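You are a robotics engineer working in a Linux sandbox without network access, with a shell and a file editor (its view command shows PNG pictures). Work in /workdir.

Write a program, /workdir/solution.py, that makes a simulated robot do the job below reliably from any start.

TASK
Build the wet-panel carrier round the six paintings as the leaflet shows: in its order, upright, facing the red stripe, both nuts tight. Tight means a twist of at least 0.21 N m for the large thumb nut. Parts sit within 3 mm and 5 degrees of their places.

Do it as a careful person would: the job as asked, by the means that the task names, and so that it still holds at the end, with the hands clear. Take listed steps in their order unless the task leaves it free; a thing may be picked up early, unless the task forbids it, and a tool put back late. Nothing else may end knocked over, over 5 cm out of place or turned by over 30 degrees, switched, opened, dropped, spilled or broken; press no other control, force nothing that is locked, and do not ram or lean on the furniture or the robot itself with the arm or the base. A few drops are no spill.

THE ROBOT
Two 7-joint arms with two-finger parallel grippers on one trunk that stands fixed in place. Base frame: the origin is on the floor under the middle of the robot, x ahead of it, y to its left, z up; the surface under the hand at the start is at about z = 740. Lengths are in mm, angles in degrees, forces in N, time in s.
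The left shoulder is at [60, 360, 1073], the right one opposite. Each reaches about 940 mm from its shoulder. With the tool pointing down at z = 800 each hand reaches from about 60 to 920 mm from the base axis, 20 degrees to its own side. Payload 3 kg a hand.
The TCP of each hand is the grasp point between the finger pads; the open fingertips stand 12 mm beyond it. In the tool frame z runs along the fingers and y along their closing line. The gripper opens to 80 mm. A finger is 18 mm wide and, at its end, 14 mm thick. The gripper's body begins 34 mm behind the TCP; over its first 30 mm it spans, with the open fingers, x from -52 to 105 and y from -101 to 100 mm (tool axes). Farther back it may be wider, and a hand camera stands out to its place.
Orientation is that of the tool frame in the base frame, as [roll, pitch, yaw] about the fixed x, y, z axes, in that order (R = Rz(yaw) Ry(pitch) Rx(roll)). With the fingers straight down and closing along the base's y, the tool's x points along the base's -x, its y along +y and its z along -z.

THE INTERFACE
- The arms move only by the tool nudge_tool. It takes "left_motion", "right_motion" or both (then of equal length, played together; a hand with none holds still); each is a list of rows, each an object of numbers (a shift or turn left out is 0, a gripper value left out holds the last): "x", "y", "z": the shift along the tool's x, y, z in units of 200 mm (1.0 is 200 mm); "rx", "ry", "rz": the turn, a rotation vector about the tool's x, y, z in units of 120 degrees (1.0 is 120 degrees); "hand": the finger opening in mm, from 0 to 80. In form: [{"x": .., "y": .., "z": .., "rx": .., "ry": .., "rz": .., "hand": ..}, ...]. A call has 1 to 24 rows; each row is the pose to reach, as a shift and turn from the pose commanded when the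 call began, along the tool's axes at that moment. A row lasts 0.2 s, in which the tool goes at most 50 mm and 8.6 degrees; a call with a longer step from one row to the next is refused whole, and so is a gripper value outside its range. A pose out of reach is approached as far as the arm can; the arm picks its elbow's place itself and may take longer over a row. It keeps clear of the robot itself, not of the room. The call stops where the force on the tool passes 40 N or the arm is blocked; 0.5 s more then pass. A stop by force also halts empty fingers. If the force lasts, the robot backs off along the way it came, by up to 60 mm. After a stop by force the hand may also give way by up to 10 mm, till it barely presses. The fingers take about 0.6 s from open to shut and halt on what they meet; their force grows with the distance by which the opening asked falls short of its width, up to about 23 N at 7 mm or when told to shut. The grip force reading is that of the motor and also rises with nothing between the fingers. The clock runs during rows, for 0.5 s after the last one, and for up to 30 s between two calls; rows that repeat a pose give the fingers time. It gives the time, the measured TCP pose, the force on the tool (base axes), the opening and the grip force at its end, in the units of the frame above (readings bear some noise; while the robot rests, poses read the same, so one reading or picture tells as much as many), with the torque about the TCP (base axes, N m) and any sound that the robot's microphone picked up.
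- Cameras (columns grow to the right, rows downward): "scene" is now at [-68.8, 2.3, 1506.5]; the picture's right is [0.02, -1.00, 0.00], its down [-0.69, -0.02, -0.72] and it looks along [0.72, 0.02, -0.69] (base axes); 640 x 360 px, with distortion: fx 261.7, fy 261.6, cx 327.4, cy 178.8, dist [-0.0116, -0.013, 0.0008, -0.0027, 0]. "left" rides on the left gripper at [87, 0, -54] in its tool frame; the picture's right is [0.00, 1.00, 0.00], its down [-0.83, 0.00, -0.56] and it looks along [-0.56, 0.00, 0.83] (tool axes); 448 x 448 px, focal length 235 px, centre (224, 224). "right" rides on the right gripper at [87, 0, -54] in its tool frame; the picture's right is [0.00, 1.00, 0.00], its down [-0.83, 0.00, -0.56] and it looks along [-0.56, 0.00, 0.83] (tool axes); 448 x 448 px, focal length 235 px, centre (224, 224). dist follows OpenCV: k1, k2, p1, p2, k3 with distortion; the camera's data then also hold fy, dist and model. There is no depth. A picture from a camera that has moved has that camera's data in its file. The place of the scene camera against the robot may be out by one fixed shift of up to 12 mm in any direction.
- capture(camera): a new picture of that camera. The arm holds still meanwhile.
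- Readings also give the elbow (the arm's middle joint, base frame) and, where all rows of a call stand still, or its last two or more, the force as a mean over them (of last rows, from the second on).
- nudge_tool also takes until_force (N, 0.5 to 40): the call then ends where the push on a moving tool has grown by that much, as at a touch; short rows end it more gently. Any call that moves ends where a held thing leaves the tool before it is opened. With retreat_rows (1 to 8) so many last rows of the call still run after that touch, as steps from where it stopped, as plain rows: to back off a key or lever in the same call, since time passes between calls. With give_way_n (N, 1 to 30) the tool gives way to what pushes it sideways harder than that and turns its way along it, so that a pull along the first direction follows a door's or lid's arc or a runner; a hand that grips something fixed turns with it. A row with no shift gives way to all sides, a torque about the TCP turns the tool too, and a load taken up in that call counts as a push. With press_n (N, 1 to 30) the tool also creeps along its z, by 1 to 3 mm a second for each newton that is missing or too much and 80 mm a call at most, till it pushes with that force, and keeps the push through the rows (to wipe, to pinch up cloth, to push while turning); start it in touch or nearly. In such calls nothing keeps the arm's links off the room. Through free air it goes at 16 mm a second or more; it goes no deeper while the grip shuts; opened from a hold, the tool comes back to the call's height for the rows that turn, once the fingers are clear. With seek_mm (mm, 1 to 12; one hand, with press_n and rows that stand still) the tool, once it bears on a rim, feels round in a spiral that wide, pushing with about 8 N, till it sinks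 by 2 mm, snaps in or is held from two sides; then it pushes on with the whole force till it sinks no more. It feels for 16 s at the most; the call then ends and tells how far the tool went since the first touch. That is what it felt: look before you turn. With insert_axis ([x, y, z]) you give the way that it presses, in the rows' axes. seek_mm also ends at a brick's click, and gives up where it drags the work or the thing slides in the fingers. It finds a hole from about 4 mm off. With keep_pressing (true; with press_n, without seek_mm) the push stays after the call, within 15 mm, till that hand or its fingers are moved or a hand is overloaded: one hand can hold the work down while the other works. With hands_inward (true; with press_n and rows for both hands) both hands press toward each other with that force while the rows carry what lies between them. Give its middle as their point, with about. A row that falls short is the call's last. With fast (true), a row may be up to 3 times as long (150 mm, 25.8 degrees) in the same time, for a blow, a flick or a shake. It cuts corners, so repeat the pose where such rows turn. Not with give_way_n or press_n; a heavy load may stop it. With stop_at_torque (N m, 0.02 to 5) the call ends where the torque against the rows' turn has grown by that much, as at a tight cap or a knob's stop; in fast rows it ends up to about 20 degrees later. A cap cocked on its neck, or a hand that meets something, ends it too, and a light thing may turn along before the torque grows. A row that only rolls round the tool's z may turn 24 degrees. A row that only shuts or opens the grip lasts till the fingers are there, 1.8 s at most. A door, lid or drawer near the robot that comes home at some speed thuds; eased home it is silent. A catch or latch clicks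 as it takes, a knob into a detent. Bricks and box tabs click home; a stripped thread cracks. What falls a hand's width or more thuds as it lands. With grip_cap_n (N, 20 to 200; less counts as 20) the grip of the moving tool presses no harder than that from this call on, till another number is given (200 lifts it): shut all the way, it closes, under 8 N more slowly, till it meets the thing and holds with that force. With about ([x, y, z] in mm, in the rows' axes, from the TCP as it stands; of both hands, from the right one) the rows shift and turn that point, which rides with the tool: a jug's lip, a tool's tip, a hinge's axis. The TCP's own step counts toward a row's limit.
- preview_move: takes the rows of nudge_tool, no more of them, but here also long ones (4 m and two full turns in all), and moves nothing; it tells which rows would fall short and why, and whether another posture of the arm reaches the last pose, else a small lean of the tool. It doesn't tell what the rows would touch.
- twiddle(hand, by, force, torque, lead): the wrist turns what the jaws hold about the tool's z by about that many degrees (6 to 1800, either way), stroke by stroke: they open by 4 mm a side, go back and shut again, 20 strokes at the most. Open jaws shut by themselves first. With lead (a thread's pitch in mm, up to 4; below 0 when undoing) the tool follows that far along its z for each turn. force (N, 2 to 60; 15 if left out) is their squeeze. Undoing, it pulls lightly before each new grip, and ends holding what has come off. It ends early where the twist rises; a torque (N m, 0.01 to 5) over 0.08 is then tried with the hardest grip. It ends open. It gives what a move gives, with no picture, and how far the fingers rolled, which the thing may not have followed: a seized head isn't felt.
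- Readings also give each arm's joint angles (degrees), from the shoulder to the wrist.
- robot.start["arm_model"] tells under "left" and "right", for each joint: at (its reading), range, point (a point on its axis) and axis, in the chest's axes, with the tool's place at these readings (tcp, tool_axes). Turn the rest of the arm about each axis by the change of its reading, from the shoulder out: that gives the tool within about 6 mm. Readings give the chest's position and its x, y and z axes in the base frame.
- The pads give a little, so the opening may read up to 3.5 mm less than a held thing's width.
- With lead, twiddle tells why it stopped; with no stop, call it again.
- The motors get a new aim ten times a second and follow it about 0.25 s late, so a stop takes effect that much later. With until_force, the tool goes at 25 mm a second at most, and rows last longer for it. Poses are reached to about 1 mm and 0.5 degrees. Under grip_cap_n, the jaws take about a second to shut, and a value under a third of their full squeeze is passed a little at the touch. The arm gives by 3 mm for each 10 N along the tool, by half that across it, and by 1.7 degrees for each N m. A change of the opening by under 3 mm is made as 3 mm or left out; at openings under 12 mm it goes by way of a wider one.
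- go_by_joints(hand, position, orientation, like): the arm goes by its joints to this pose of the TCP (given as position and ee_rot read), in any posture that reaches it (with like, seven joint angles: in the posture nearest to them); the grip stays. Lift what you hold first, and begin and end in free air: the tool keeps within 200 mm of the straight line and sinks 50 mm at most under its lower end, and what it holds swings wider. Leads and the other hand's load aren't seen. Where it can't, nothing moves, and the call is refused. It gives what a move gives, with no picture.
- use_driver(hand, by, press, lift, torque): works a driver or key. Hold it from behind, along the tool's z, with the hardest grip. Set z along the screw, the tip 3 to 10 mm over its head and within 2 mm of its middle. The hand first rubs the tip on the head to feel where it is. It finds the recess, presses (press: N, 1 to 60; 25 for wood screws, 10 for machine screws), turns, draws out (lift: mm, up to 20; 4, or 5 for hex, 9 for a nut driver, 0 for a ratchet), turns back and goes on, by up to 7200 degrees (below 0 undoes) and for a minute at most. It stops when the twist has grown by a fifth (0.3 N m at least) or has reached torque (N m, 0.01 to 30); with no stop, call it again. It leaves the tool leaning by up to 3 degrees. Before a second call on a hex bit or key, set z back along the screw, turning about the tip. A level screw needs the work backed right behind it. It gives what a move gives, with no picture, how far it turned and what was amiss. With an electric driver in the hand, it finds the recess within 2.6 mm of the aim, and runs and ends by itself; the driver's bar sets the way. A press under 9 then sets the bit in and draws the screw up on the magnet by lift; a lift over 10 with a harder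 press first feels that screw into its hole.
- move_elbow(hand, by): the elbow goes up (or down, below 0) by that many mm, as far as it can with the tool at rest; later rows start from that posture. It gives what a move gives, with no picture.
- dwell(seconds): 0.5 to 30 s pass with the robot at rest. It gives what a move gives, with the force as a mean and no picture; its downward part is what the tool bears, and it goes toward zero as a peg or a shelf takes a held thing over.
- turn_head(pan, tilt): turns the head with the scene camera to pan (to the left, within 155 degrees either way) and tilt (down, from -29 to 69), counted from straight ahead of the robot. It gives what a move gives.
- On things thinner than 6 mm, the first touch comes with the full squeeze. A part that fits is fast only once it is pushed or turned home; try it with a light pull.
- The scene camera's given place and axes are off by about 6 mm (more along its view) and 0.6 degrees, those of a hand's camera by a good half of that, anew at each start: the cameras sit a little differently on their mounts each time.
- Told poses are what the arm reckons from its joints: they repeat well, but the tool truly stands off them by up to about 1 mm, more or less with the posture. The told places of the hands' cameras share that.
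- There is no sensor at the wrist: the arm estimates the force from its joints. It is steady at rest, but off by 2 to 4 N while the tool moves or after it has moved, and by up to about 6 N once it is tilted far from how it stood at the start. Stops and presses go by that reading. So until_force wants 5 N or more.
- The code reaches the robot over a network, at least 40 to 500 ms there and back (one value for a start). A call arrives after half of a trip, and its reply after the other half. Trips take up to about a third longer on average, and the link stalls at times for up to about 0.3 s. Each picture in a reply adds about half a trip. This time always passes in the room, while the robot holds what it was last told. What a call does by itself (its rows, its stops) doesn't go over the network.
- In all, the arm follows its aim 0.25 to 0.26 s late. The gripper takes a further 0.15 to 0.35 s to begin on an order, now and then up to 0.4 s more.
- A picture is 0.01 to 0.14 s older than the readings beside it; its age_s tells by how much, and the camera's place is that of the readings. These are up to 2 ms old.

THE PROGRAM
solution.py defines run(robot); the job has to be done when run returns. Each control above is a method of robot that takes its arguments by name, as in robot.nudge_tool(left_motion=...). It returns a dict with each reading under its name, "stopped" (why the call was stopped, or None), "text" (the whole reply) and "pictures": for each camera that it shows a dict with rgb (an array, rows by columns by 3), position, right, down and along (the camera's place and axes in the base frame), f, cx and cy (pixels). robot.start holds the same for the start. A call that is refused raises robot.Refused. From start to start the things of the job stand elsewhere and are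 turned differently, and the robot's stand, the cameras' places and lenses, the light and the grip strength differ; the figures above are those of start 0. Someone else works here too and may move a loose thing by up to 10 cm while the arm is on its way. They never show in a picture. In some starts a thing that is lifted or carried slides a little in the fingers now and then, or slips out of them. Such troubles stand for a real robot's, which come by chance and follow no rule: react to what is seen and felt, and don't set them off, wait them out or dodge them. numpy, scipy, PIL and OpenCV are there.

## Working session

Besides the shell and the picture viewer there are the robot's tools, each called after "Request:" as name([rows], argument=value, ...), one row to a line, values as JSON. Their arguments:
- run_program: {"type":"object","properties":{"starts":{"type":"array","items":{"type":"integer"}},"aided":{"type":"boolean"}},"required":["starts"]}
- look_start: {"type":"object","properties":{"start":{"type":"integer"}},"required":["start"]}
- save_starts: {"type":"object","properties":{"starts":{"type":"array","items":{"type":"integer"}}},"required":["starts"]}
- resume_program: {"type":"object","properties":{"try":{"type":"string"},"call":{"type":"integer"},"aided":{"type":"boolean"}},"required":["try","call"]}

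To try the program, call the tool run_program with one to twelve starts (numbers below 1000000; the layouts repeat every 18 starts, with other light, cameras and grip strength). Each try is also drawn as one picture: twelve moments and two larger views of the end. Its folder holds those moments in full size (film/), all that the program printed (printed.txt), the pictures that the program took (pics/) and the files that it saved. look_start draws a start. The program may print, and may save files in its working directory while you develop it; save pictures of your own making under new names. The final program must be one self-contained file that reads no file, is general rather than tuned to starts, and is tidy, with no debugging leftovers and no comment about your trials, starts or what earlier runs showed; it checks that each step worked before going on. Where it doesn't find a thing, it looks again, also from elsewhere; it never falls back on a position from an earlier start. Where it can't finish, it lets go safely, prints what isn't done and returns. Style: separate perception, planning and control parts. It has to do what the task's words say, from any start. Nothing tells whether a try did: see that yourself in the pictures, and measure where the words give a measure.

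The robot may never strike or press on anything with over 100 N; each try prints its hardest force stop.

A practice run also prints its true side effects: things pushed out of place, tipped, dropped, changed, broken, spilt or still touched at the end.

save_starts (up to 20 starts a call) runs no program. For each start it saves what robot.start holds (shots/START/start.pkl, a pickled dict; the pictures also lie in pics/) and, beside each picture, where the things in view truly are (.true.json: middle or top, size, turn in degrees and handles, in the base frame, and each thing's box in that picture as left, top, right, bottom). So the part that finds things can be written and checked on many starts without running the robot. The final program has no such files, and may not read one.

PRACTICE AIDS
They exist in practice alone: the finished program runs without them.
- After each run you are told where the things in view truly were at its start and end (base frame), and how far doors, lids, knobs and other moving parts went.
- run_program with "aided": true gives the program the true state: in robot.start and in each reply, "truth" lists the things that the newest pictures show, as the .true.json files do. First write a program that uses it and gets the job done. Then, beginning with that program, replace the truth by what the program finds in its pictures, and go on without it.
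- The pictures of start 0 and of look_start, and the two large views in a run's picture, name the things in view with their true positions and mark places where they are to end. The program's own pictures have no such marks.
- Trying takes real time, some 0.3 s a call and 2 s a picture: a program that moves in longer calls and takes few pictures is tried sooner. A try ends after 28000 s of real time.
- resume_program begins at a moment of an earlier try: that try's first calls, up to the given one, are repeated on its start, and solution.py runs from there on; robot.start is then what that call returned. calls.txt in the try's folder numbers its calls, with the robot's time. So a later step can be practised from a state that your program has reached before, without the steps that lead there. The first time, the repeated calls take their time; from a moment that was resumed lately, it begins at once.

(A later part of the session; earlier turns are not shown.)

```bash
cd /workdir; cat src/e_planning.py
```

```text
# =====================================================================================
# Planning: grips, places and the site to build on
# =====================================================================================

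Grip = namedtuple("Grip", "cost end pose")
Choice = namedtuple("Choice", "cost hand part grip seat")
Chore = namedtuple("Chore", "part goal")
Stroke = namedtuple("Stroke", "hand grip side shift poses")

# For each kind: the opening to come with, the width between the pads, the opening to let go with, the
# lift that frees it, and the heights above its seat at which it goes in and at which it may be let go.
Handling = namedtuple("Handling", "opening width release lift entry drop")
HANDLING = {
    "wall": Handling(44, 16, 30, 18, 14, 0),
    "guard": Handling(16, 4, 12, 22, 120, 35),
    "painting": Handling(24, 4, 12, 22, 120, 35),
    "bar": Handling(70, 48, 62, 12, 54, 0),
    "handle": Handling(34, 12.4, 26, 12, 42, 0),
    "nut": Handling(44, 27, 38, 12, 25, 7),
    "floor": Handling(36, 6, 30, 0, 0, 0),
}
SMALL = ("nut", "handle", "bar")

# The leaflet's steps: the name of the part, and its places on the floor, each with the poses that fill it.
LEAFLET = [("wall", [[frame(side * WALL_X, 0, FLOOR_TOP, 90 + 90 * side)] for side in (-1, 1)]),
           ("guard", [[frame(0, y, FLOOR_TOP, turn) for turn in (0, 180)] for y in GROOVE_Y[[0, -1]]])]
LEAFLET += [(colour + " painting", [[frame(0, y, FLOOR_TOP)]])
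            for colour, y in zip(("purple", "blue", "green", "yellow", "orange", "red"), GROOVE_Y[1:])]
LEAFLET += [("bar", [[frame(0, 0, BAR_SEAT, turn) for turn in (0, 180)]]),
            ("handle", [[frame(0, 0, HANDLE_SEAT, turn) for turn in (0, 180)]]),
            ("nut", [[frame(side * ROD_X, 0, NUT_SEAT, turn) for turn in range(0, 360, 45)] for side in (-1, 1)])]


def grip_list(ends, *ways):
    """Grips from each end of a part. A way is a cost, a shift along the part, a height and a lean."""
    return sorted((Grip(cost, end, frame(yaw=end) @ tool_pose(shift, 0, height, 0, lean))
                   for end in ends for cost, shift, height, lean in ways), key=lambda grip: grip.cost)


GRIPS = {
    "wall": grip_list((90, -90), (0, -36, 88, 0), (1, -50, 88, 0), (2, 36, 88, 0), (3, -27, 107, 0), (4, -45, 100, 15)),
    "guard": grip_list((0, 180), (0, 0, 22, -20), (1.5, 76, 33, -55), (2, 78, 35, -48), (3, 79, 38, -38)),
    "painting": grip_list((0, 180), (0, 0, 80, 0), (1, -20, 80, 0)),
    "bar": grip_list((0, 180), (0, -30, 13.5, 0), (0.5, -52, 13.5, 0), (0.5, -5, 13.5, 0), (1.5, 25, 13.5, 0),
                     (2, 52, 13.5, 0), (2, -48, 15.5, 15), (3, 45, 16.5, -30)),
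    "handle": grip_list((0, 180), (0, -15, 46, 0), (0.5, 0, 46, 0), (1, -22, 46, 0), (1.5, 22, 46, 0), (2, -22, 46, 15)),
    "nut": grip_list(range(0, 360, 15), (0, 0, 14, 0), (2, -1, 16, 14), (2, 1, 16, -14), (4, 2, 17, -28)),
    "floor": grip_list(range(0, 360, 30), (0, 0, 143, 0), (1, 0, 143, -18), (2, 0, 143, -35), (2, 0, 150, 0)),
}
# Half the angle of one turn of a nut, and how far behind a drawn rod the floor's point of turning lies.
SWING = 44.0
TRAIL = 245.0


def middle_grip(grip):
    """The grip on a guard's middle that faces the same way as another grip."""
    return next(middle for middle in GRIPS["guard"] if middle.end == grip.end)


def empty_room(hand, parts, front=None):
    return Room(hand, parts, PARK, {name: 80.0 for name in HANDS}, front)


def strain(room, poses, opening, enough=12.0):
    """The cost of coming near the limits of reach and room at these poses; infinite beyond them."""
    reach = min(reach_left(room.hand, pose) for pose in poses)
    if reach < 4:
        return np.inf
    spare = min(room.spare(pose, opening, loaded=False) for pose in poses)
    return np.inf if spare < 2 else (max(24 - reach, 0) / 10) ** 2 + (max(enough - spare, 0) / 5) ** 2


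def backed(tool):
    """The pose from which a hand looks before it takes a thing, and to which it draws back afterwards."""
    return raised(tool @ frame(z=-25), 35)


def taking_poses(pose, grip, kind):
    tool = pose @ grip.pose
    return [tool, tool @ frame(z=-25), raised(tool @ frame(z=-25), 17), raised(tool, HANDLING[kind].lift + 15)]


def seating_strain(room, kind, grip, floor, seat):
    """The cost of bringing a part to its seat with a grip."""
    handling = HANDLING[kind]
    if floor is None:
        return strain(room, taking_poses(seat, grip, kind), handling.release)
    tool = floor @ seat @ (middle_grip(grip) if kind == "guard" else grip).pose
    return strain(room, [raised(tool, height) for height in (handling.drop, handling.entry)], handling.release, 4.0)


def choose(parts, part, seats, floor=None, moved=None):
    """The best hand, grip and seat for a part. The seats count from the floor's pose, or else lie on the table.

    moved is a holder that goes along with the part.
    """
    best = Choice(np.inf, None, part, None, None)
    for hand in HANDS:
        room = empty_room(hand, [thing for thing in parts if not thing.rides_on(moved or part)])
        bias = np.linalg.norm(part.world()[:3, 3] - shoulder(hand)) / 2000
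        for grip in GRIPS[part.kind]:
            if grip.cost + bias >= best.cost:
                break
            cost = grip.cost + bias + strain(room, taking_poses(part.world(), grip, part.kind), HANDLING[part.kind].opening)
            for seat in seats:
                total = cost + seating_strain(room, part.kind, grip, floor, seat) if cost < best.cost else np.inf
                if total < best.cost:
                    best = Choice(total, hand, part, grip, seat)
    return best


def of_kind(parts, *kinds):
    return [part for part in parts if part.kind in kinds]


def floor_of(parts):
    return of_kind(parts, "floor")[0]


def open_steps(parts):
    """The leaflet's steps that are still to do: the parts that are left for each, and its empty places."""
    floor = floor_of(parts)
    for name, places in LEAFLET:
        named = [part for part in parts if part.name == name]
        empty = [seats for seats in places
                 if not any(part.parent is floor and np.linalg.norm((part.pose - seats[0])[:2, 3]) < 8 for part in named)]
        if empty:
            yield [part for part in named if part.parent is not floor], empty


def pairing(parts, left, places):
    """The cheapest way to share out the places of a step among the parts that are left for it."""
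    floor = floor_of(parts).pose
    ways = [[choose(parts, part, seats, floor) for part, seats in zip(order, places)] for order in itertools.permutations(left)]
    return min(ways, key=lambda choices: sum(min(choice.cost, 1000) for choice in choices))


def next_choice(parts, left, places):
    return min(pairing(parts, left, places), key=lambda choice: choice.cost)


def turning_choice(parts, side):
    """The cost, the hand and the yaw on the floor about which it can turn a nut to and fro."""
    floor, answers = floor_of(parts).pose, []
    for hand, yaw in itertools.product(HANDS, (0, 180)):
        poses = [floor @ tool_pose(side * ROD_X, 0, NUT_SEAT + 20, yaw + turn) for turn in (-SWING, 0, SWING)]
        answers.append((strain(empty_room(hand, of_kind(parts, "leaflet")), poses, 38)
                        - min(reach_left(hand, pose) for pose in poses) / 2000, hand, yaw))
    return min(answers)


def rehearse(parts):
    """Puts the walls and panels among these parts in their places. Returns the cost, and the hand's boxes at the grips."""
    total, boxes = sum(turning_choice(parts, side)[0] for side in (-1, 1)), []
    while total < np.inf:
        left, places = next(open_steps(parts), ([], []))
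        if not left or left[0].kind in SMALL:
            break
        choice = next_choice(parts, left, places)
        total += choice.cost
        if choice.hand:
            taking = choice.part.world() @ choice.grip.pose
            boxes += [(taking, PALM_BOXES), (taking, finger_boxes(HANDLING[choice.part.kind].opening))]
            choice.part.parent, choice.part.pose = floor_of(parts), choice.seat
    return total, boxes


def loose(parts):
    """The small parts that lie on the table."""
    return [part for part in of_kind(parts, *SMALL) if part.parent is None]


def footprints(parts, base, poses):
    """The boxes of a thing on the table and of all that it bears, at each of the poses."""
    return [(pose @ inverse(base.pose) @ part.world(), part.shape.hull) for pose in poses for part in parts if part.rides_on(base)]


def lies_in(area, part, pose):
    """Whether a part keeps to the area, save for a rim so narrow that it would stand firm at a table's edge."""
    corners = apply(pose, box_corners(np.array(part.shape.bounds)) * 0.8)[:, :2]
    return bool((corners >= area[0]).all() and (corners <= area[1]).all())


def perch(parts, area, choice):
    """A free place on the table where a guard can stand while the fingers slide from its corner to its middle, or None."""
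    guard, room = choice.part, empty_room(choice.hand, [part for part in parts if part is not choice.part])
    start, corner, middle = guard.world(), choice.grip.pose, middle_grip(choice.grip).pose
    grid = itertools.product(np.arange(area[0][0], area[1][0], 15), np.arange(area[0][1], area[1][1], 30), range(-90, 91, 15))
    spots = sorted((np.hypot(x - start[0, 3], y - start[1, 3]) / 200 + abs(turn) / 60, x, y, turn) for x, y, turn in grid)
    best = (np.inf, None)
    for cost, x, y, turn in spots:
        spot = frame(x, y, TABLE, yaw_of(start) + turn)
        if cost > best[0]:
            break
        if lies_in(area, guard, spot) and Solids([(spot, guard.shape.hull)]).gap_to(room.things) > 20:
            poses = [spot @ corner, blend(choice.hand, spot @ corner, spot @ middle, 0.5), spot @ middle]
            cost += strain(room, poses + [raised(pose, 40) for pose in poses[::2]], HANDLING["guard"].opening, 20.0)
            best = min(best, (cost, spot), key=lambda answer: answer[0])
    return best[1]


def rack_goal(parts, rack):
    """Where a rack has to be drawn to, across its paintings' faces, for all of them to be in reach; None if they are."""
    def reach(pose):
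        return min((max(min(reach_left(hand, tool) for tool in taking_poses(pose @ part.pose, grip, "painting"))
                        for hand in HANDS for grip in GRIPS["painting"])
                    for part in of_kind(parts, "painting") if part.parent is rack), default=np.inf)

    poses = [rack.pose @ frame(y=shift) for shift in sorted(range(-150, 151, 5), key=abs)]
    return None if reach(rack.pose) > 8 else next((pose for pose in poses if reach(pose) > 24), None)


def rods_of(floor):
    return apply(floor, [(-ROD_X, 0, 0), (ROD_X, 0, 0)])


def site_miss(floor, site):
    return np.linalg.norm(rods_of(floor) - rods_of(site), axis=1)


def drawn(floor, side, shift):
    """The floor's poses while one of its rods is drawn by a shift; it follows like a trailer."""
    rod, tail = apply(floor, [(side * ROD_X, 0, 0), (side * (ROD_X - TRAIL), 0, 0)])
    count, poses = int(np.linalg.norm(shift) / 12) + 1, []
    for _ in range(count):
        rod = rod + shift / count
        ahead = unit(rod - tail)
        tail = rod - TRAIL * ahead
        poses.append(frame(*(rod - ROD_X * ahead), np.degrees(np.arctan2(side * ahead[1], side * ahead[0]))))
    return poses


def next_stroke(parts, floor, site):
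    """The pull at a rod that takes the floor from this pose nearest to its site; None if no rod can be held."""
    options = []
    for side, miss in zip((-1, 1), rods_of(site) - rods_of(floor)):
        shift = miss * min(1, 55 / max(abs(miss @ floor[:3, 1]), 1), 130 / max(np.linalg.norm(miss), 1))
        poses = drawn(floor, side, shift)
        options.append((np.linalg.norm(site_miss(poses[-1], site)), side, shift, poses))
    others = [part for part in parts if not part.rides_on(floor_of(parts))]
    for left, side, shift, poses in sorted(options, key=lambda option: option[0]):
        if left > np.linalg.norm(site_miss(floor, site)) - 3:
            break
        best = (np.inf, None, None)
        for hand in HANDS:
            room = empty_room(hand, others)
            for grip in GRIPS["floor"]:
                tool = floor @ frame(side * ROD_X) @ grip.pose
                cost = grip.cost + np.linalg.norm(tool[:3, 3] - shoulder(hand)) / 2000 + abs(wrap(grip.end - 90 - 90 * side)) / 400
                if cost < best[0]:
                    cost += strain(room, [tool, backed(tool), frame(*shift) @ tool], HANDLING["floor"].opening)
                    best = min(best, (cost, hand, frame(side * ROD_X) @ grip.pose), key=lambda answer: answer[0])
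        if best[1]:
            return Stroke(best[1], best[2], side, shift, poses)
    return None


def floor_way(parts, site, fixed):
    """The number of strokes and the floor's poses on its way to a site, clear of the fixed solids; None if there is none."""
    floor = floor_of(parts)
    poses, wanted = [floor.pose], min(Solids(footprints(parts, floor, [floor.pose])).gap_to(fixed) - 2, 12)
    for count in range(9):
        if site_miss(poses[-1], site).max() < 7:
            return count, poses[1:] + [site] * (count > 0)
        stroke = next_stroke(parts, poses[-1], site)
        if stroke is None or Solids(footprints(parts, floor, stroke.poses)).gap_to(fixed) < wanted:
            break
        poses += stroke.poses
    return None


def likely_sites(parts, area, fixed):
    """Poses of the floor at which both hands reach all over it, with a rough cost; the cheapest first."""
    floor, small = floor_of(parts), [Solids.of_parts([part]) for part in loose(parts)]
    sites = [(0.0, floor.pose)]
    for dx, dy, turn in itertools.product(range(-220, 101, 20), range(-200, 201, 25), (0, -12, 12, -25, 25, -40, 40)):
        site = frame(dx, dy) @ floor.pose @ frame(yaw=turn)
        reach = min(max(reach_left(hand, site @ tool_pose(0, y, 230, yaw)) for yaw in (0, 180)) for hand in HANDS for y in (-45, 45))
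        if reach > 4 and lies_in(area, floor, site) and site_miss(floor.pose, site).max() > 15:
            solids = Solids(footprints(parts, floor, [site]))
            if solids.gap_to(fixed) > 14:
                sites.append((2 + site_miss(floor.pose, site).sum() / 80 + 3 * (max(24 - reach, 0) / 10) ** 2
                              + sum(3 * (solids.gap_to(part) < 12) for part in small), site))
    return sorted(sites, key=lambda entry: entry[0])


def later_cost(built, part):
    """The cost of taking a small part to the place that falls to it, once the parts that come before it are in theirs."""
    there = list(built)
    for left, places in open_steps(built):
        if part in left:
            return next(choice.cost for choice in pairing(there, left, places) if choice.part is part)
        for thing, seats in zip(left, places):
            there[there.index(thing)] = Part(thing.kind, seats[0], floor_of(built))


def free_spot(now, built, index, area, keep_out):
    """A pose on the table to which a small part can be put now, and from where it can be taken later."""
< truncated lines 301-312 >
...gap, 0) / 10
        if cost < best[0]:
            cost += choose(now, part, [spot, spot @ frame(yaw=180)]).cost - first_cost(now, part)
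        best = min(best, (cost, spot), key=lambda answer: answer[0])
        tried.append(cost)
        if best[0] < 1.2 + len(tried) / 25:
            break
    twin.pose = part.pose
    return best[1]


def first_cost(parts, part):
    """The cost of taking a part from where it is."""
    return choose(parts, part, [part.world()]).cost


def clearing(parts, area, goals, sweep):
    """What it costs to build with the floor and the racks at their goals, and the small parts to put aside first."""
    now, swept = copy.deepcopy(parts), Solids(sweep)
    in_way = [part for part in loose(now) if Solids.of_parts([part]).gap_to(swept) < 10]
    for absent in (in_way, loose(now)):
        built = copy.deepcopy(now)
        for part, goal in goals:
            built[parts.index(part)].pose = goal
        cost, boxes = rehearse([twin for part, twin in zip(now, built) if part not in absent])
        if cost < np.inf:
            break
    else:
        return np.inf, []
    hands, chores = Solids(boxes), []
    keep_out = Solids(sweep + boxes + footprints(built, floor_of(built), [floor_of(built).pose]))
    for _ in range(6):
        costs = {index: later_cost(built, built[index]) for index, part in enumerate(now) if part in loose(now)}
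        troubled = [index for index in costs if costs[index] > 6 or now[index] in in_way
                    or Solids.of_parts([now[index]]).gap_to(hands) < 2]
        if not troubled:
            return cost + sum(costs.values()) + 3 * len(chores), chores
        movable = (index for index in troubled if first_cost(now, now[index]) < np.inf)
        index, spot = next(((index, spot) for index in movable for spot in [free_spot(now, built, index, area, keep_out)]
                            if spot is not None), (None, None))
        if spot is None:
            break
        now[index].pose = built[index].pose = spot
        in_way = [part for part in in_way if part is not now[index]]
        chores.append(Chore(parts[index], spot))
    return np.inf, []


def feasible(parts):
    """Whether all the open steps can be done with things as they stand."""
    built = copy.deepcopy(parts)
    return rehearse(built)[0] < np.inf and all(later_cost(built, part) < np.inf for part in loose(built))


def preparation(parts, area):
    """The chores that bring everything within reach: small parts aside, the floor to its site, the racks nearer.

    None if no way is found.
    """
    floor = floor_of(parts)
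    pulls = [Chore(rack, goal) for rack in of_kind(parts, "rack") for goal in [rack_goal(parts, rack)] if goal is not None]
    rack_sweep = [box for rack, goal in pulls for box in footprints(parts, rack, [rack.pose, goal])]
    fixed = Solids(rack_sweep + [(part.world(), part.shape.hull) for part in parts
                                 if not part.rides_on(floor) and part.kind not in SMALL])
    best, rehearsed = (np.inf, None), 0
    for rough, site in likely_sites(parts, area, fixed):
        if rough > best[0] or rehearsed >= (8 if best[1] else 40):
            break
        found = floor_way(parts, site, fixed)
        if found is None:
            continue
        count, poses = found
        drags = [Chore(floor, site)] * (count > 0) + pulls
        cost, chores = clearing(parts, area, drags, rack_sweep + footprints(parts, floor, poses))
        DEBUG.append(("site", rough, site, count, cost, len(chores)))  #dbg
        best = min(best, (cost + 1.5 * count, chores + drags if cost < np.inf else None), key=lambda answer: answer[0])
        rehearsed += 1
    return best[1]


# =====================================================================================
# Planning: setting up a slab that has fallen
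# =====================================================================================

Pinch = namedtuple("Pinch", "cost upright stance pose")
Carry = namedtuple("Carry", "hand grip width spot")
Push = namedtuple("Push", "hand gap poses")
# A cost, how far from a slab's side and from its top the fingers take it, and their lean.
CORNER_WAYS = ((0, 14, 14, 45), (0.3, 14, 14, 30), (0.3, 14, 14, 60), (0.6, 15, 25, 72), (0.6, 30, 15, 10),
               (2, 1, 4, 50), (2, 0, 7, 66))
# How much wider than a slab the fingers come, and how far from the table's edge a slab's middle has to stay.
PINCH_PLAY, EDGE_MARGIN = 13.0, 22.0


def pinch_list(kind):
    """Grips on a slab's faces near a corner, each with the stance in which it lets the slab be stood: upright or on its side."""
    (middle, width, _, height), pinches = SLABS[kind], []
    for turn in (0, 180) if kind == "guard" else (0, 90, -90):
        stance, sideways = frame(pitch=turn) @ inverse(middle), turn % 180 > 0
        wide, high = (height, width) if sideways else (width, height)
        for end, camera, (cost, along, down, lean) in itertools.product((0, 180), (0, 180), CORNER_WAYS):
            tool = frame(yaw=end) @ tool_pose(wide - along, 0, max(high - down, 0), 0, -lean) @ frame(yaw=camera)
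            if Solids([(tool, PALM_BOXES)]).lowest() > 5 - high:
                pinches.append(Pinch(cost + 4 * sideways, not sideways, stance, inverse(stance) @ tool))
    return pinches


def empty_places(parts, part):
    return next(places for left, places in open_steps(parts) if part in left)


def step_cost(parts, part):
    """The cost of taking a part from where it is to one of the empty places of its step."""
    return min(choose(parts, part, seats, floor_of(parts).pose).cost for seats in empty_places(parts, part))


def astray(parts, part):
    """Whether a slab lies about, or stands where it can't be taken in the usual way."""
    return part.kind in SLABS and part.parent is None and (tilt_of(part.pose) > 3 or step_cost(parts, part) == np.inf)


class Rescue:
    """Plans the next move toward setting a slab upright.

    It is pinched by a corner and stood on the table. If no finger gets under it, it first has to overhang the
    table's edge: a guard is carried there by its edges, and the wider slabs are slid there.
    """

    def __init__(self, parts, part, area, front, linkages):
        self.parts, self.part, self.area, self.front, self.linkages = parts, part, area, front, linkages
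        self.rooms = [empty_room(hand, [thing for thing in parts if thing is not part], front) for hand in HANDS]
        self.pinches, self.width = pinch_list(part.kind), HANDLING[part.kind].width
        self.slab = part.pose @ SLABS[part.kind][0]
        self.footing = frame(*self.slab[:2, 3], TABLE, yaw_of(self.slab))
        self.flat = inverse(self.footing) @ on_table(part, levelled(part, SLABS[part.kind][0][:3, 1]))
        self.gap = 8.0 if part.kind == "guard" else 40.0

    def plan(self):
        """A carry, a push, or a chore that clears the way for one; None if nothing helps."""
        plan = self.standing()
        if plan is None and self.front and abs(self.slab[2, 1]) > 0.5:
            plan = self.carrying() or self.pushing() or self.chore()
        return plan

    def fitting(self, pose, wanted):
        """The pinches that fit the slab at a pose with the wanted room, each with its cost and the room of its hand."""
        for room, pinch in itertools.product(self.rooms, self.pinches):
            tools = [pose @ pinch.pose @ frame(z=-back) for back in (0, 25, 50)]
            if all(room.spare(tool, self.width + PINCH_PLAY) > wanted for tool in tools):
                leeway = min(self.linkages[room.hand].leeway(room.hand, tool) for tool in tools[::2] + [raised(tools[0], 120)])
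                if leeway > wanted:
                    spare = room.spare(tools[0], self.width + PINCH_PLAY)
                    yield pinch.cost + max(15 - leeway, 0) / 5 + max(12 - spare, 0) / 4, room, pinch

    def next_cost(self, pose):
        """The cost of going on from a pose of the slab."""
        if abs(pose[2, 2]) < 0.9:
            return 0.0 if any(pinch.upright for _, _, pinch in self.fitting(pose, 8.0)) else np.inf
        twin = Part(self.part.kind, on_table(self.part, upright(pose)), name=self.part.name)
        return step_cost([twin if part is self.part else part for part in self.parts], twin) / 2

    def carry(self, room, grip, width, stance, xs):
        """A carry with a grip to the best free place near by, in a stance and at one of the xs; None if there is none."""
        (low, high), best = self.area, (np.inf, None)
        grid = itertools.product(xs, np.arange(low[1] + 75, high[1] - 75, 30))
        for way_cost, x, y in sorted((np.hypot(x - self.slab[0, 3], y - self.slab[1, 3]) / 250, x, y) for x, y in grid):
            for yaw in range(0, 360, 20) if way_cost < best[0] else ():
                pose = on_table(self.part, frame(x, y, 0, yaw) @ stance)
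                gap, tool = Solids([(pose, self.part.shape.hull)]).gap_to(room.things), raised(pose @ grip, 3)
                cost = way_cost + max(50 - gap, 0) / 20 if gap > 15 else np.inf
                if cost < best[0]:
                    cost += strain(room, [tool, tool @ frame(z=-50), raised(tool, 80)], width + PINCH_PLAY, 15.0)
                if cost < best[0]:
                    best = min(best, (cost + self.next_cost(pose), Carry(room.hand, grip, width, pose)), key=lambda answer: answer[0])
        return best[1]

    def standing(self):
        xs = np.arange(self.area[0][0] + 60, self.area[1][0] - 60, 20)
        best = sorted(self.fitting(self.part.pose, 2.0), key=lambda answer: answer[0])[:4]
        return next(filter(None, (self.carry(room, pinch.pose, self.width, pinch.stance, xs) for _, room, pinch in best)), None)

    def edge_grips(self, pose):
        """The rooms and grips of the hands that can take a lying guard at a pose by its two long edges."""
        slab = pose @ SLABS["guard"][0]
        if self.part.kind == "guard" and abs(slab[2, 2]) < 0.12 and abs(slab[2, 0]) < 0.2:
            for along, turn, room in itertools.product((0, 25, -25, 45, -45), (0, 180), self.rooms):
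                tool = tool_pose(*apply(slab, (along, 0, 0)) + 10.3 * Z, yaw_of(slab) + turn)
                if strain(room, [raised(tool, 4), raised(tool, 50)], GUARD_HEIGHT + PINCH_PLAY) < 4:
                    yield room, inverse(pose) @ tool

    def carrying(self):
        xs, best = [self.front + EDGE_MARGIN], itertools.islice(self.edge_grips(self.part.pose), 4)
        return next(filter(None, (self.carry(room, grip, GUARD_HEIGHT, self.flat, xs) for room, grip in best)), None)

    def presses(self):
        """The hands' rooms, and tool poses over the slab's footing at which the fingertips press on it; the best first."""
        _, width, half, height = SLABS[self.part.kind]
        places = ((0, 0), (0.4, 0), (-0.4, 0), (0, 0.5), (0, -0.5), (0.7, 0), (-0.7, 0))
        points = apply(inverse(self.footing) @ self.slab, [(x * width, half * np.sign(self.slab[2, 1]), z * height) for x, z in places])
        return [(room, tool_pose(*point + (1 + abs(lean) / 6) * Z, turn, lean) @ frame(z=-12))
                for lean in (0, -20, 20) for point in points for turn in range(0, 360, 45) for room in self.rooms]

    def can_press(self, room, tool):
        return tool[0, 3] > self.front + 10 and reach_left(room.hand, tool) > 8 and room.spare(tool, self.gap) > 4

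    def swept(self, footing):
        """The box that has to be free for the slab to lie on a footing."""
        corners = apply(self.flat, box_corners(np.array(self.part.shape.bounds)))
        return footing, np.array([[corners.min(0), corners.max(0) + 30 * Z]])

    def way_out(self):
        """The footings over which the slab can be slid to where it can be taken, drawing away from what it lies on; or None."""
        presses, last_x = self.presses(), min(self.front + EDGE_MARGIN, self.footing[0, 3])
        heap, seen, order = [(0.0, 0, 0.0, [self.footing], -np.inf)], set(), itertools.count(1)
        while heap and len(seen) < 5000:
            _, _, cost, footings, before = heapq.heappop(heap)
            footing, (x, y) = footings[-1], footings[-1][:2, 3]
            cell = round(x / 12), round(y / 12), round(yaw_of(footing) / 12)
            if cell in seen or len(footings) > 1 and not (x < self.area[1][0] and self.area[0][1] < y < self.area[1][1]):
                continue
            gaps = Solids([self.swept(footing)]).gaps_to(self.rooms[0].things)
            if (gaps < np.minimum(before - 0.3, 3)).any():
                continue
            seen.add(cell)
            index = next((index for index, (room, tool) in enumerate(presses) if self.can_press(room, footing @ tool)), None)
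            if index is None:
                continue
            presses.insert(0, presses.pop(index))
            if len(footings) > 1 and (gaps.min() > 25 and any(self.edge_grips(footing @ self.flat))
                                      or x <= last_x and any(self.fitting(footing @ self.flat, 8.0))):
                return footings
            steps = [frame(x=15), frame(x=-15), frame(y=15), frame(y=-15), frame(yaw=12), frame(yaw=-12)]
            for price, after in zip((1, 1, 1, 1, 1.6, 1.6, 1), [footing @ step for step in steps] + [frame(x=-15) @ footing]):
                after[0, 3] = max(after[0, 3], last_x)
                total = cost + price * (1 + np.clip(25 - gaps.min(), 0, 25) / 40)
                heapq.heappush(heap, (total + (after[0, 3] - last_x) / 8, next(order), total, footings + [after], gaps))
        return None

    def pushing(self):
        """The first stretch of the way out, as far as one press takes the slab before it is looked at again."""
        footings = itertools.takewhile(lambda footing: abs(wrap(yaw_of(footing) - yaw_of(self.footing))) < 50, self.way_out() or [])
        footings, answers = list(footings)[:14], [(-np.inf, None)]
        for index, (room, tool) in enumerate(self.presses()):
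            poses = list(itertools.takewhile(lambda pose: self.can_press(room, pose), (footing @ tool for footing in footings)))
            if len(poses) > 1:
                answers.append((len(poses) - index / 40, Push(room.hand, self.gap, poses)))
        return max(answers, key=lambda answer: answer[0])[1]

    def chore(self):
        """A small part to put aside because it blocks the way out."""
        part, fixed = self.part, [thing for thing in self.parts if thing not in loose(self.parts)]
        footings = Rescue(fixed, part, self.area, self.front, self.linkages).way_out()
        if footings is None:
            return None
        seated = Part(part.kind, empty_places(self.parts, part)[0][0], floor_of(self.parts), part.name)
        parts = [thing for thing in self.parts if thing is not part] + [seated, Part(part.kind, part.pose, name="obstacle")]
        return next(iter(clearing(parts, self.area, [], [self.swept(footing) for footing in footings])[1]), None)
```

```bash
cd /workdir; ls runs/055_start151 runs/055_start151/film | head -60; sed -n '565,600p' runs/055_start151/calls.txt | cut -c1-220; grep -n "call 572" -A25 runs/055_start151/log.txt | cut -c1-250
```

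```text
runs/055_start151:
area.pkl
c149.pkl
c178.pkl
c207.pkl
c255.pkl
c304.pkl
c391.pkl
c481.pkl
c516.pkl
c549.pkl
c572.pkl
calls.txt
film
film.png
front.pkl
helds.pkl
log.txt
pics
printed.txt
shots.pkl
solution.py

runs/055_start151/film:
00_0s.png
01_36s.png
02_109s.png
03_157s.png
04_221s.png
05_339s.png
06_467s.png
07_744s.png
08_885s.png
09_1033s.png
10_1290s.png
11_1499s.png
565 996.2 s go_by_joints
566 997.1 s nudge_tool
567 998.4 s dwell
568 998.6 s capture
569 1001.4 s go_by_joints
570 1002.3 s nudge_tool
571 1003.5 s dwell
572 1003.7 s capture
573 1019.4 s nudge_tool
574 1023.0 s go_by_joints
575 1024.6 s nudge_tool
576 1028.7 s nudge_tool
577 1030.0 s nudge_tool
578 1032.0 s nudge_tool
579 1033.2 s nudge_tool
580 1037.8 s nudge_tool
581 1038.7 s nudge_tool
582 1043.8 s nudge_tool
583 1045.3 s nudge_tool
584 1046.2 s nudge_tool
585 1047.4 s nudge_tool
586 1048.7 s nudge_tool
587 1050.6 s nudge_tool
588 1051.6 s nudge_tool
589 1056.3 s go_by_joints
590 1058.0 s nudge_tool
591 1059.2 s dwell
592 1059.5 s capture
593 1063.0 s go_by_joints
594 1063.9 s nudge_tool
595 1065.1 s dwell
596 1065.3 s capture
597 1068.7 s go_by_joints
598 1069.6 s nudge_tool
599 1070.8 s dwell
600 1071.0 s capture
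592:=== dump c572 at call 572
593:N == rescue call 572 Carry ('right', '(502.91 -416.86 815.00 | yaw 0.00 p -90.00 r 120.00)')
594-  #573 nudge r 1  [530.3, -478.9, 901.7] [179.8, 3.8, -0.1] F [-0.3, -0.3, -1.3] M [0.22, 0.09, -0.06] gap 79.4 q [ -14    7    0  138   -2   39 -192] t 1019.4 
595-  #574 go_by r 0 {'like': array([-66.,  21.,   0., 144.,  75.,  94., -76.])} [384.0, -580.8, 901.8] [89.9, 0.1, 129.6] F [-1.7, 1.6, -0.6] M [0.14, -0.42, -0.46] gap 79.4 q [-64  21  -2 144  75  94 -76] t 1023.0 
596-  #575 nudge r 4  [384.5, -581.2, 741.9] [89.9, 0.2, 129.5] F [-2.1, 0.0, -0.6] M [0.11, -0.39, -0.28] gap 16.5 q [-64  50  -1 128  76  91 -89] t 1024.6 
597-  #576 nudge r 17 {'until_force': 9.0} [423.5, -549.3, 741.7] [90.1, 0.1, 129.4] F [-1.2, -0.9, -0.9] M [0.0, -0.48, -0.2] gap 16.5 q [-61  50   3 130  82  88 -90] t 1028.7 
598-  #577 nudge r 1  [423.4, -549.3, 741.8] [90.1, 0.1, 129.4] F [-1.0, -0.8, -0.5] M [0.01, -0.48, -0.21] gap 3.4 q [-61  50   3 130  82  88 -90] t 1030.0 
599-  #578 nudge r 4 {'until_force': 20.0} [423.1, -549.1, 772.3] [90.2, 0.1, 129.4] F [-2.2, -1.1, -2.9] M [0.13, -0.51, -0.27] gap 3.4 q [-61  44   3 134  82  88 -88] t 1032.0 
600-  #579 nudge r 2  [423.2, -548.8, 852.1] [90.3, 0.0, 129.4] F [-2.6, -0.1, -2.8] M [0.28, -0.65, -0.48] gap 3.4 q [-61  30   3 142  82  89 -81] t 1033.2 
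601-  #580 REFUSED go_by_joints it found no way there; nothing moved
602-  #581 nudge r 15  [503.1, -418.0, 955.7] [179.9, 50.3, 120.0] F [1.3, -1.3, -2.6] M [-0.05, -0.41, -0.12] gap 3.4 q [-99 -43 109 129 158 -25 -81] t 1037.8 
603-  #582 nudge r 1  [503.2, -417.9, 955.7] [179.8, 50.2, 120.0] F [1.1, -0.8, -3.0] M [-0.14, -0.47, -0.15] gap 3.4 q [-99 -43 109 129 158 -25 -81] t 1038.7 
604-  #583 nudge r 22 {'until_force': 6.0} [503.6, -417.9, 890.9] [-180.0, 50.1, 120.1] F [0.1, -1.4, -2.0] M [-0.19, -0.46, -0.23] gap 3.4 q [-106  -47  124  131  142  -21  -56] t 1043.8 
605-  #584 nudge r 3 {'until_force': 6.0} [503.1, -418.2, 887.2] [-180.0, 50.1, 120.1] F [0.0, -0.9, -1.2] M [-0.25, -0.49, -0.14] gap 3.4 q [-106  -48  124  131  142  -20  -55] t 1045.3 stopped in row 3 (right hand): the force on the tool changed by
606-      stopped in row 3 (right hand): the force on the tool changed by as much as was asked; the commanded pose now lies on the row's line, as far along as the tool got
607-  #585 nudge r 1  [503.2, -418.0, 887.2] [-180.0, 50.1, 120.1] F [0.0, -0.9, -1.2] M [-0.24, -0.48, -0.13] gap 3.4 q [-106  -48  124  131  142  -20  -55] t 1046.2 
608-  #586 nudge r 2 {'until_force': 6.0} [503.0, -418.1, 887.2] [-180.0, 50.1, 120.1] F [0.4, -0.7, -0.8] M [-0.24, -0.44, -0.16] gap 3.4 q [-106  -48  124  131  142  -20  -55] t 1047.4 stopped in row 2 (right hand): the force on the tool changed by
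609-      stopped in row 2 (right hand): the force on the tool changed by as much as was asked; the commanded pose now lies on the row's line, as far along as the tool got
610-  #587 nudge r 1  [503.0, -418.0, 887.2] [-180.0, 50.1, 120.1] F [0.4, -0.8, -1.0] M [-0.23, -0.45, -0.15] gap 17.5 q [-106  -48  124  131  142  -20  -55] t 1048.7 
611-  #588 nudge r 6  [483.8, -384.7, 918.9] [-180.0, 50.1, 120.1] F [0.1, -1.7, -2.7] M [-0.28, -0.5, -0.13] gap 17.5 q [-100  -41  122  134  142  -27  -55] t 1050.6 
612-      heard: thud
613-  #589 nudge r 1  [484.1, -385.3, 959.7] [-180.0, 49.9, 120.2] F [1.4, -2.2, -2.5] M [-0.25, -0.41, -0.13] gap 17.5 q [-97 -34 118 134 139 -32 -58] t 1051.6 
614-  #590 go_by r 0 {'like': array([ -4.,  -4.,   0., 141.,  -6.,  42.,  90.])} [528.0, -402.3, 959.2] [179.8, 3.7, 90.0] F [1.0, 0.3, 0.2] M [-0.05, 0.08, -0.16] gap 17.5 q [ -6  -4   2 142  -5  42  90] t 1056.3 
615-  #591 nudge r 1  [527.8, -402.3, 956.3] [179.9, 3.7, 90.0] F [0.4, -0.4, 0.3] M [-0.02, 0.17, -0.2] gap 80.0 q [ -6  -4   2 142  -5  42  90] t 1058.0 
616-  #593 capture right shot 106
617-  #594 go_by r 0 {'like': array([-14., -13.,   0., 153.,   2.,  36., -15.])} [470.6, -459.6, 956.4] [179.9, 3.6, 179.9] F [0.9, 0.2, 0.2] M [0.07, 0.08, -0.01] gap 80.0 q [-14 -12   0 152   2  36 -15] t 1063.0 
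618-  #595 nudge r 1  [470.7, -459.7, 956.4] [-180.0, 3.6, 179.8] F [0.7, 0.1, 0.1] M [0.09, 0.07, -0.02] gap 80.0 q [-14 -12   0 152   1  36 -15] t 1063.9 
```

```bash
cd /workdir; cat dev/x.py | head -120; cat dev/cont.py; cat dev/final.py; cat dev/n.sh dev/r.sh dev/sh.py
```

```text
# ---- development harness (never part of the final file)
import pickle, time
np.set_printoptions(precision=2, suppress=True, linewidth=200)
SHOTS = []
def log(*a):
    open('log.txt', 'a').write(' '.join(map(str, a)) + '\n')
def desc(T):
    e = Rotation.from_matrix(T[:3, :3]).as_euler('xyz', degrees=True)
    return '(%.2f %.2f %.2f | yaw %.2f p %.2f r %.2f)' % (*T[:3, 3], e[2], e[1], e[0])
class Spy:
    def __init__(s, robot): s.r = robot; s.start = robot.start; 'arm_model' in s.start or s.start.update(arm_model=pickle.load(open('/workdir/shots/3/start.pkl', 'rb'))['arm_model']); s.Refused = robot.Refused; s.n = 0; s.last = robot.start
    def __getattr__(s, name):
        f = getattr(s.r, name)
        def call(**kw):
            s.n += 1
            try: rep = f(**kw)
            except s.Refused as e: log('  #%d REFUSED' % s.n, name, e); raise
            if name == 'capture':
                rep['readings'] = {k: v for k, v in s.last.items() if k not in ('pictures', 'truth', 'text', 'arm_model')}
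                SHOTS.append((str(s.n), kw['camera'], rep)); log('  #%d capture %s shot %d' % (s.n, kw['camera'], len(SHOTS) - 1))
            elif name != 'preview_move':
                s.last = rep
                if name != 'dwell':
                    h = kw.get('hand') or ('left' if 'left_motion' in kw else 'right')
                    log('  #%d %s %s' % (s.n, name[:5], h[0]), len(kw.get(h + '_motion', [])), {k: (np.round(v) if k == 'like' else v) for k, v in kw.items() if 'motion' not in k and k not in ('hand', 'position', 'orientation')} or '', rep[h + '_position'], rep[h + '_ee_rot'], 'F', rep[h + '_contact_force'], 'M', rep[h + '_moment'], 'gap', rep[h + '_finger_gap'], 'q', np.round(rep[h + '_joint angles']).astype(int), 't', rep['t'], rep['stopped'] or '')
                    extra = [l for l in rep['text'].split('\n') if not l.startswith(('t:', 'left_', 'right_', 'chest', 'head', 'left j', 'right j', 'truth', 'stops so far'))]
                    if extra: log('     ', ' | '.join(extra)[:500])
            return rep
        return call
def save_shots(): pickle.dump(SHOTS, open('shots.pkl', 'wb'))
def truth_scene(start):
    import sys; sys.path.insert(0, '/workdir/dev')
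    from truth import things
    T = things(start % 18)
    kinds = {'carrier floor': 'floor', 'grooved end wall': 'wall', 'plywood guard': 'guard', 'landscape painting': 'painting', 'clamping bar': 'bar', 'carrying handle': 'handle', 'large thumb nut': 'nut'}
    out = []
    for t in T:
        if t['name'] not in kinds: continue
        k = kinds[t['name']]
        z = t['foot_top_z'][0] + (TENON if k == 'wall' else 0)
        p = Part(k, frame(t['centre'][0], t['centre'][1], z, t['yaw'])); out.append(p)
        if k == 'wall': out.append(Part('stand', frame(t['centre'][0], t['centre'][1], TABLE, t['yaw'])))
        if k == 'guard': out.append(Part('rack', p.pose @ frame(0, -SLOT_Y[0], -SLOT_FLOOR)))
    return out
def survey(a, start):
    sc = truth_scene(start); V = []
    for h in HANDS: a.move(h, raised(a.tools[h], 1080 - a.tools[h][2, 3]), PARK[h])
    for h in HANDS:
        s = SIDE[h]
        for x, y, z, yaw, pitch in ((480, 520, 1100, -10, -10), (600, 330, 1080, -70, -10), (620, 130, 1100, -30, -20), (600, 130, 1080, 60, -10)):
            a.move(h, tool_pose(x, y * s + 50, z, yaw * s, pitch)); V.append(a.picture(h))
        a.move(h, PARK[h])
    fr = {p: (3, 3, 0, 0, 0, 2) for p in sc}; fr.update({a.cameras[h]: (3, 3, 3, .4, .4, .4) for h in HANDS})
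    refine(V, sc, fr, tolerances=(4, 3, 2, 1))
    fr.update({v: VIEW_SLACK for v in V}); refine(V, sc, fr, tolerances=(1, .7))
    for h in HANDS: log(h, to_twist(a.cameras[h].pose))
    return sc
def dump(a, sc, name):
    idx = {p: i for i, p in enumerate(sc)}
    pickle.dump(dict(parts=[(p.kind, p.pose, idx.get(p.parent, p.parent) if p.parent is not None else None, p.name) for p in sc], cams={k: c.pose for k, c in a.cameras.items()}), open(name + '.pkl', 'wb'))
    log('=== dump', name, 'at call', a.robot.n)
def load(a, path):
    d = pickle.load(open(path, 'rb')); sc = [Part(k, p, par, n) for k, p, par, n in d['parts']]
    for p in sc:
        if isinstance(p.parent, int): p.parent = sc[p.parent]
    for k, p in d['cams'].items(): a.cameras[k].pose = p
    return sc
def run_test(robot):
    try: test(Spy(robot))
    finally: save_shots()
def kind(sc, k, key=lambda p: -p.pose[1, 3]): return sorted([p for p in sc if p.kind == k], key=key)
# continue the job from a dumped state: STATE is set by the file that follows
def resumed(robot, path, area=None):
    job = Job(robot); job.bench.parts = load(job.arms, path); job.prepared = True
    import os
    f = os.path.dirname(path) + '/area.pkl'
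    job.bench.area = pickle.load(open(f, 'rb')) if os.path.exists(f) else np.array(area, float)
    f = os.path.dirname(path) + '/front.pkl'
    job.bench.front = pickle.load(open(f, 'rb')) if os.path.exists(f) else job.bench.area[0][0] - 17
    for rack in of_kind(job.parts, 'rack'): job.homes[rack] = rack.pose
    return job
def run(robot): run_test(robot)
"""builds the clean solution.py from src"""
import glob, re, ast, collections, py_compile
text = ''.join(open(f).read() for f in sorted(glob.glob('/workdir/src/[a-z]_*.py')))
text = '\n'.join(l for l in text.split('\n') if not l.rstrip().endswith('#dbg'))
text = re.sub(r'\n{4,}', '\n\n\n', text).rstrip() + '\n'
assert 'note(' not in text and 'DEBUG' not in text
open('/workdir/solution.py', 'w').write(text); py_compile.compile('/workdir/solution.py', doraise=True)
tree = ast.parse(text); used = collections.Counter(); defined = []
for n in ast.walk(tree):
    if isinstance(n, ast.Name) and isinstance(n.ctx, ast.Load): used[n.id] += 1
    if isinstance(n, ast.Attribute) and isinstance(n.ctx, ast.Load): used[n.attr] += 1
    if isinstance(n, (ast.FunctionDef, ast.ClassDef)): defined.append(n.name)
    if isinstance(n, ast.alias): defined.append((n.asname or n.name))
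    if isinstance(n, ast.Name) and isinstance(n.ctx, ast.Store): defined.append(n.id)
    if isinstance(n, ast.Attribute) and isinstance(n.ctx, ast.Store): defined.append(n.attr)
    if isinstance(n, ast.arg): defined.append(n.arg)
print('unused:', sorted({d for d in defined if not used[d] and not d.startswith('_')}))
import builtins
print('undefined:', sorted({n.id for n in ast.walk(tree) if isinstance(n, ast.Name) and n.id not in defined and not hasattr(builtins, n.id)}))
print(text.count('\n'), 'lines; longest', max(map(len, text.split('\n'))))
#!/bin/bash
# notes of run $1 (start $2), optional grep pattern $3
f=$(ls -d /workdir/runs/$(printf %03d $1)_start$2* | tail -1)
grep '^N' $f/log.txt | sed -e 's/^N //' -e 's/  */ /g' -e 's/np.float64//g' -e 's/\[ /[/g' -e 's/ \]/]/g' | grep -E "${3:-.}"
#!/bin/bash
# short report of run $1: per start, key notes
for f in /workdir/runs/$(printf %03d $1)_start*; do echo "--- $(basename $f): $(tail -n 1 $f/printed.txt)"; grep '^N' $f/log.txt | sed -e 's/^N //' -e 's/  */ /g' -e 's/np.float64//g' -e 's/\[ /[/g' -e 's/ \]/]/g' | grep -E "${2:-trouble|plan}" | cut -c1-${3:-220}; done
from h import *
# sh.py run start shots...   (raw pictures)
run=sorted(glob.glob(f'/workdir/runs/{int(sys.argv[1]):03d}_start{sys.argv[2]}*'))[-1]
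S=pickle.load(open(run+'/shots.pkl','rb')); want=sys.argv[3:]
pick=[s for s in S if s[0] in want] if '-' not in want[0] else [s for s in S if int(want[0].split('-')[0])<=int(s[0])<=int(want[0].split('-')[1])]
mosaic([np.array(s[2]['pictures'][s[1]]['rgb'])[::-1,::-1] for s in pick],'/workdir/tmp/m1.png',3,[s[0]+s[1] for s in pick])
```

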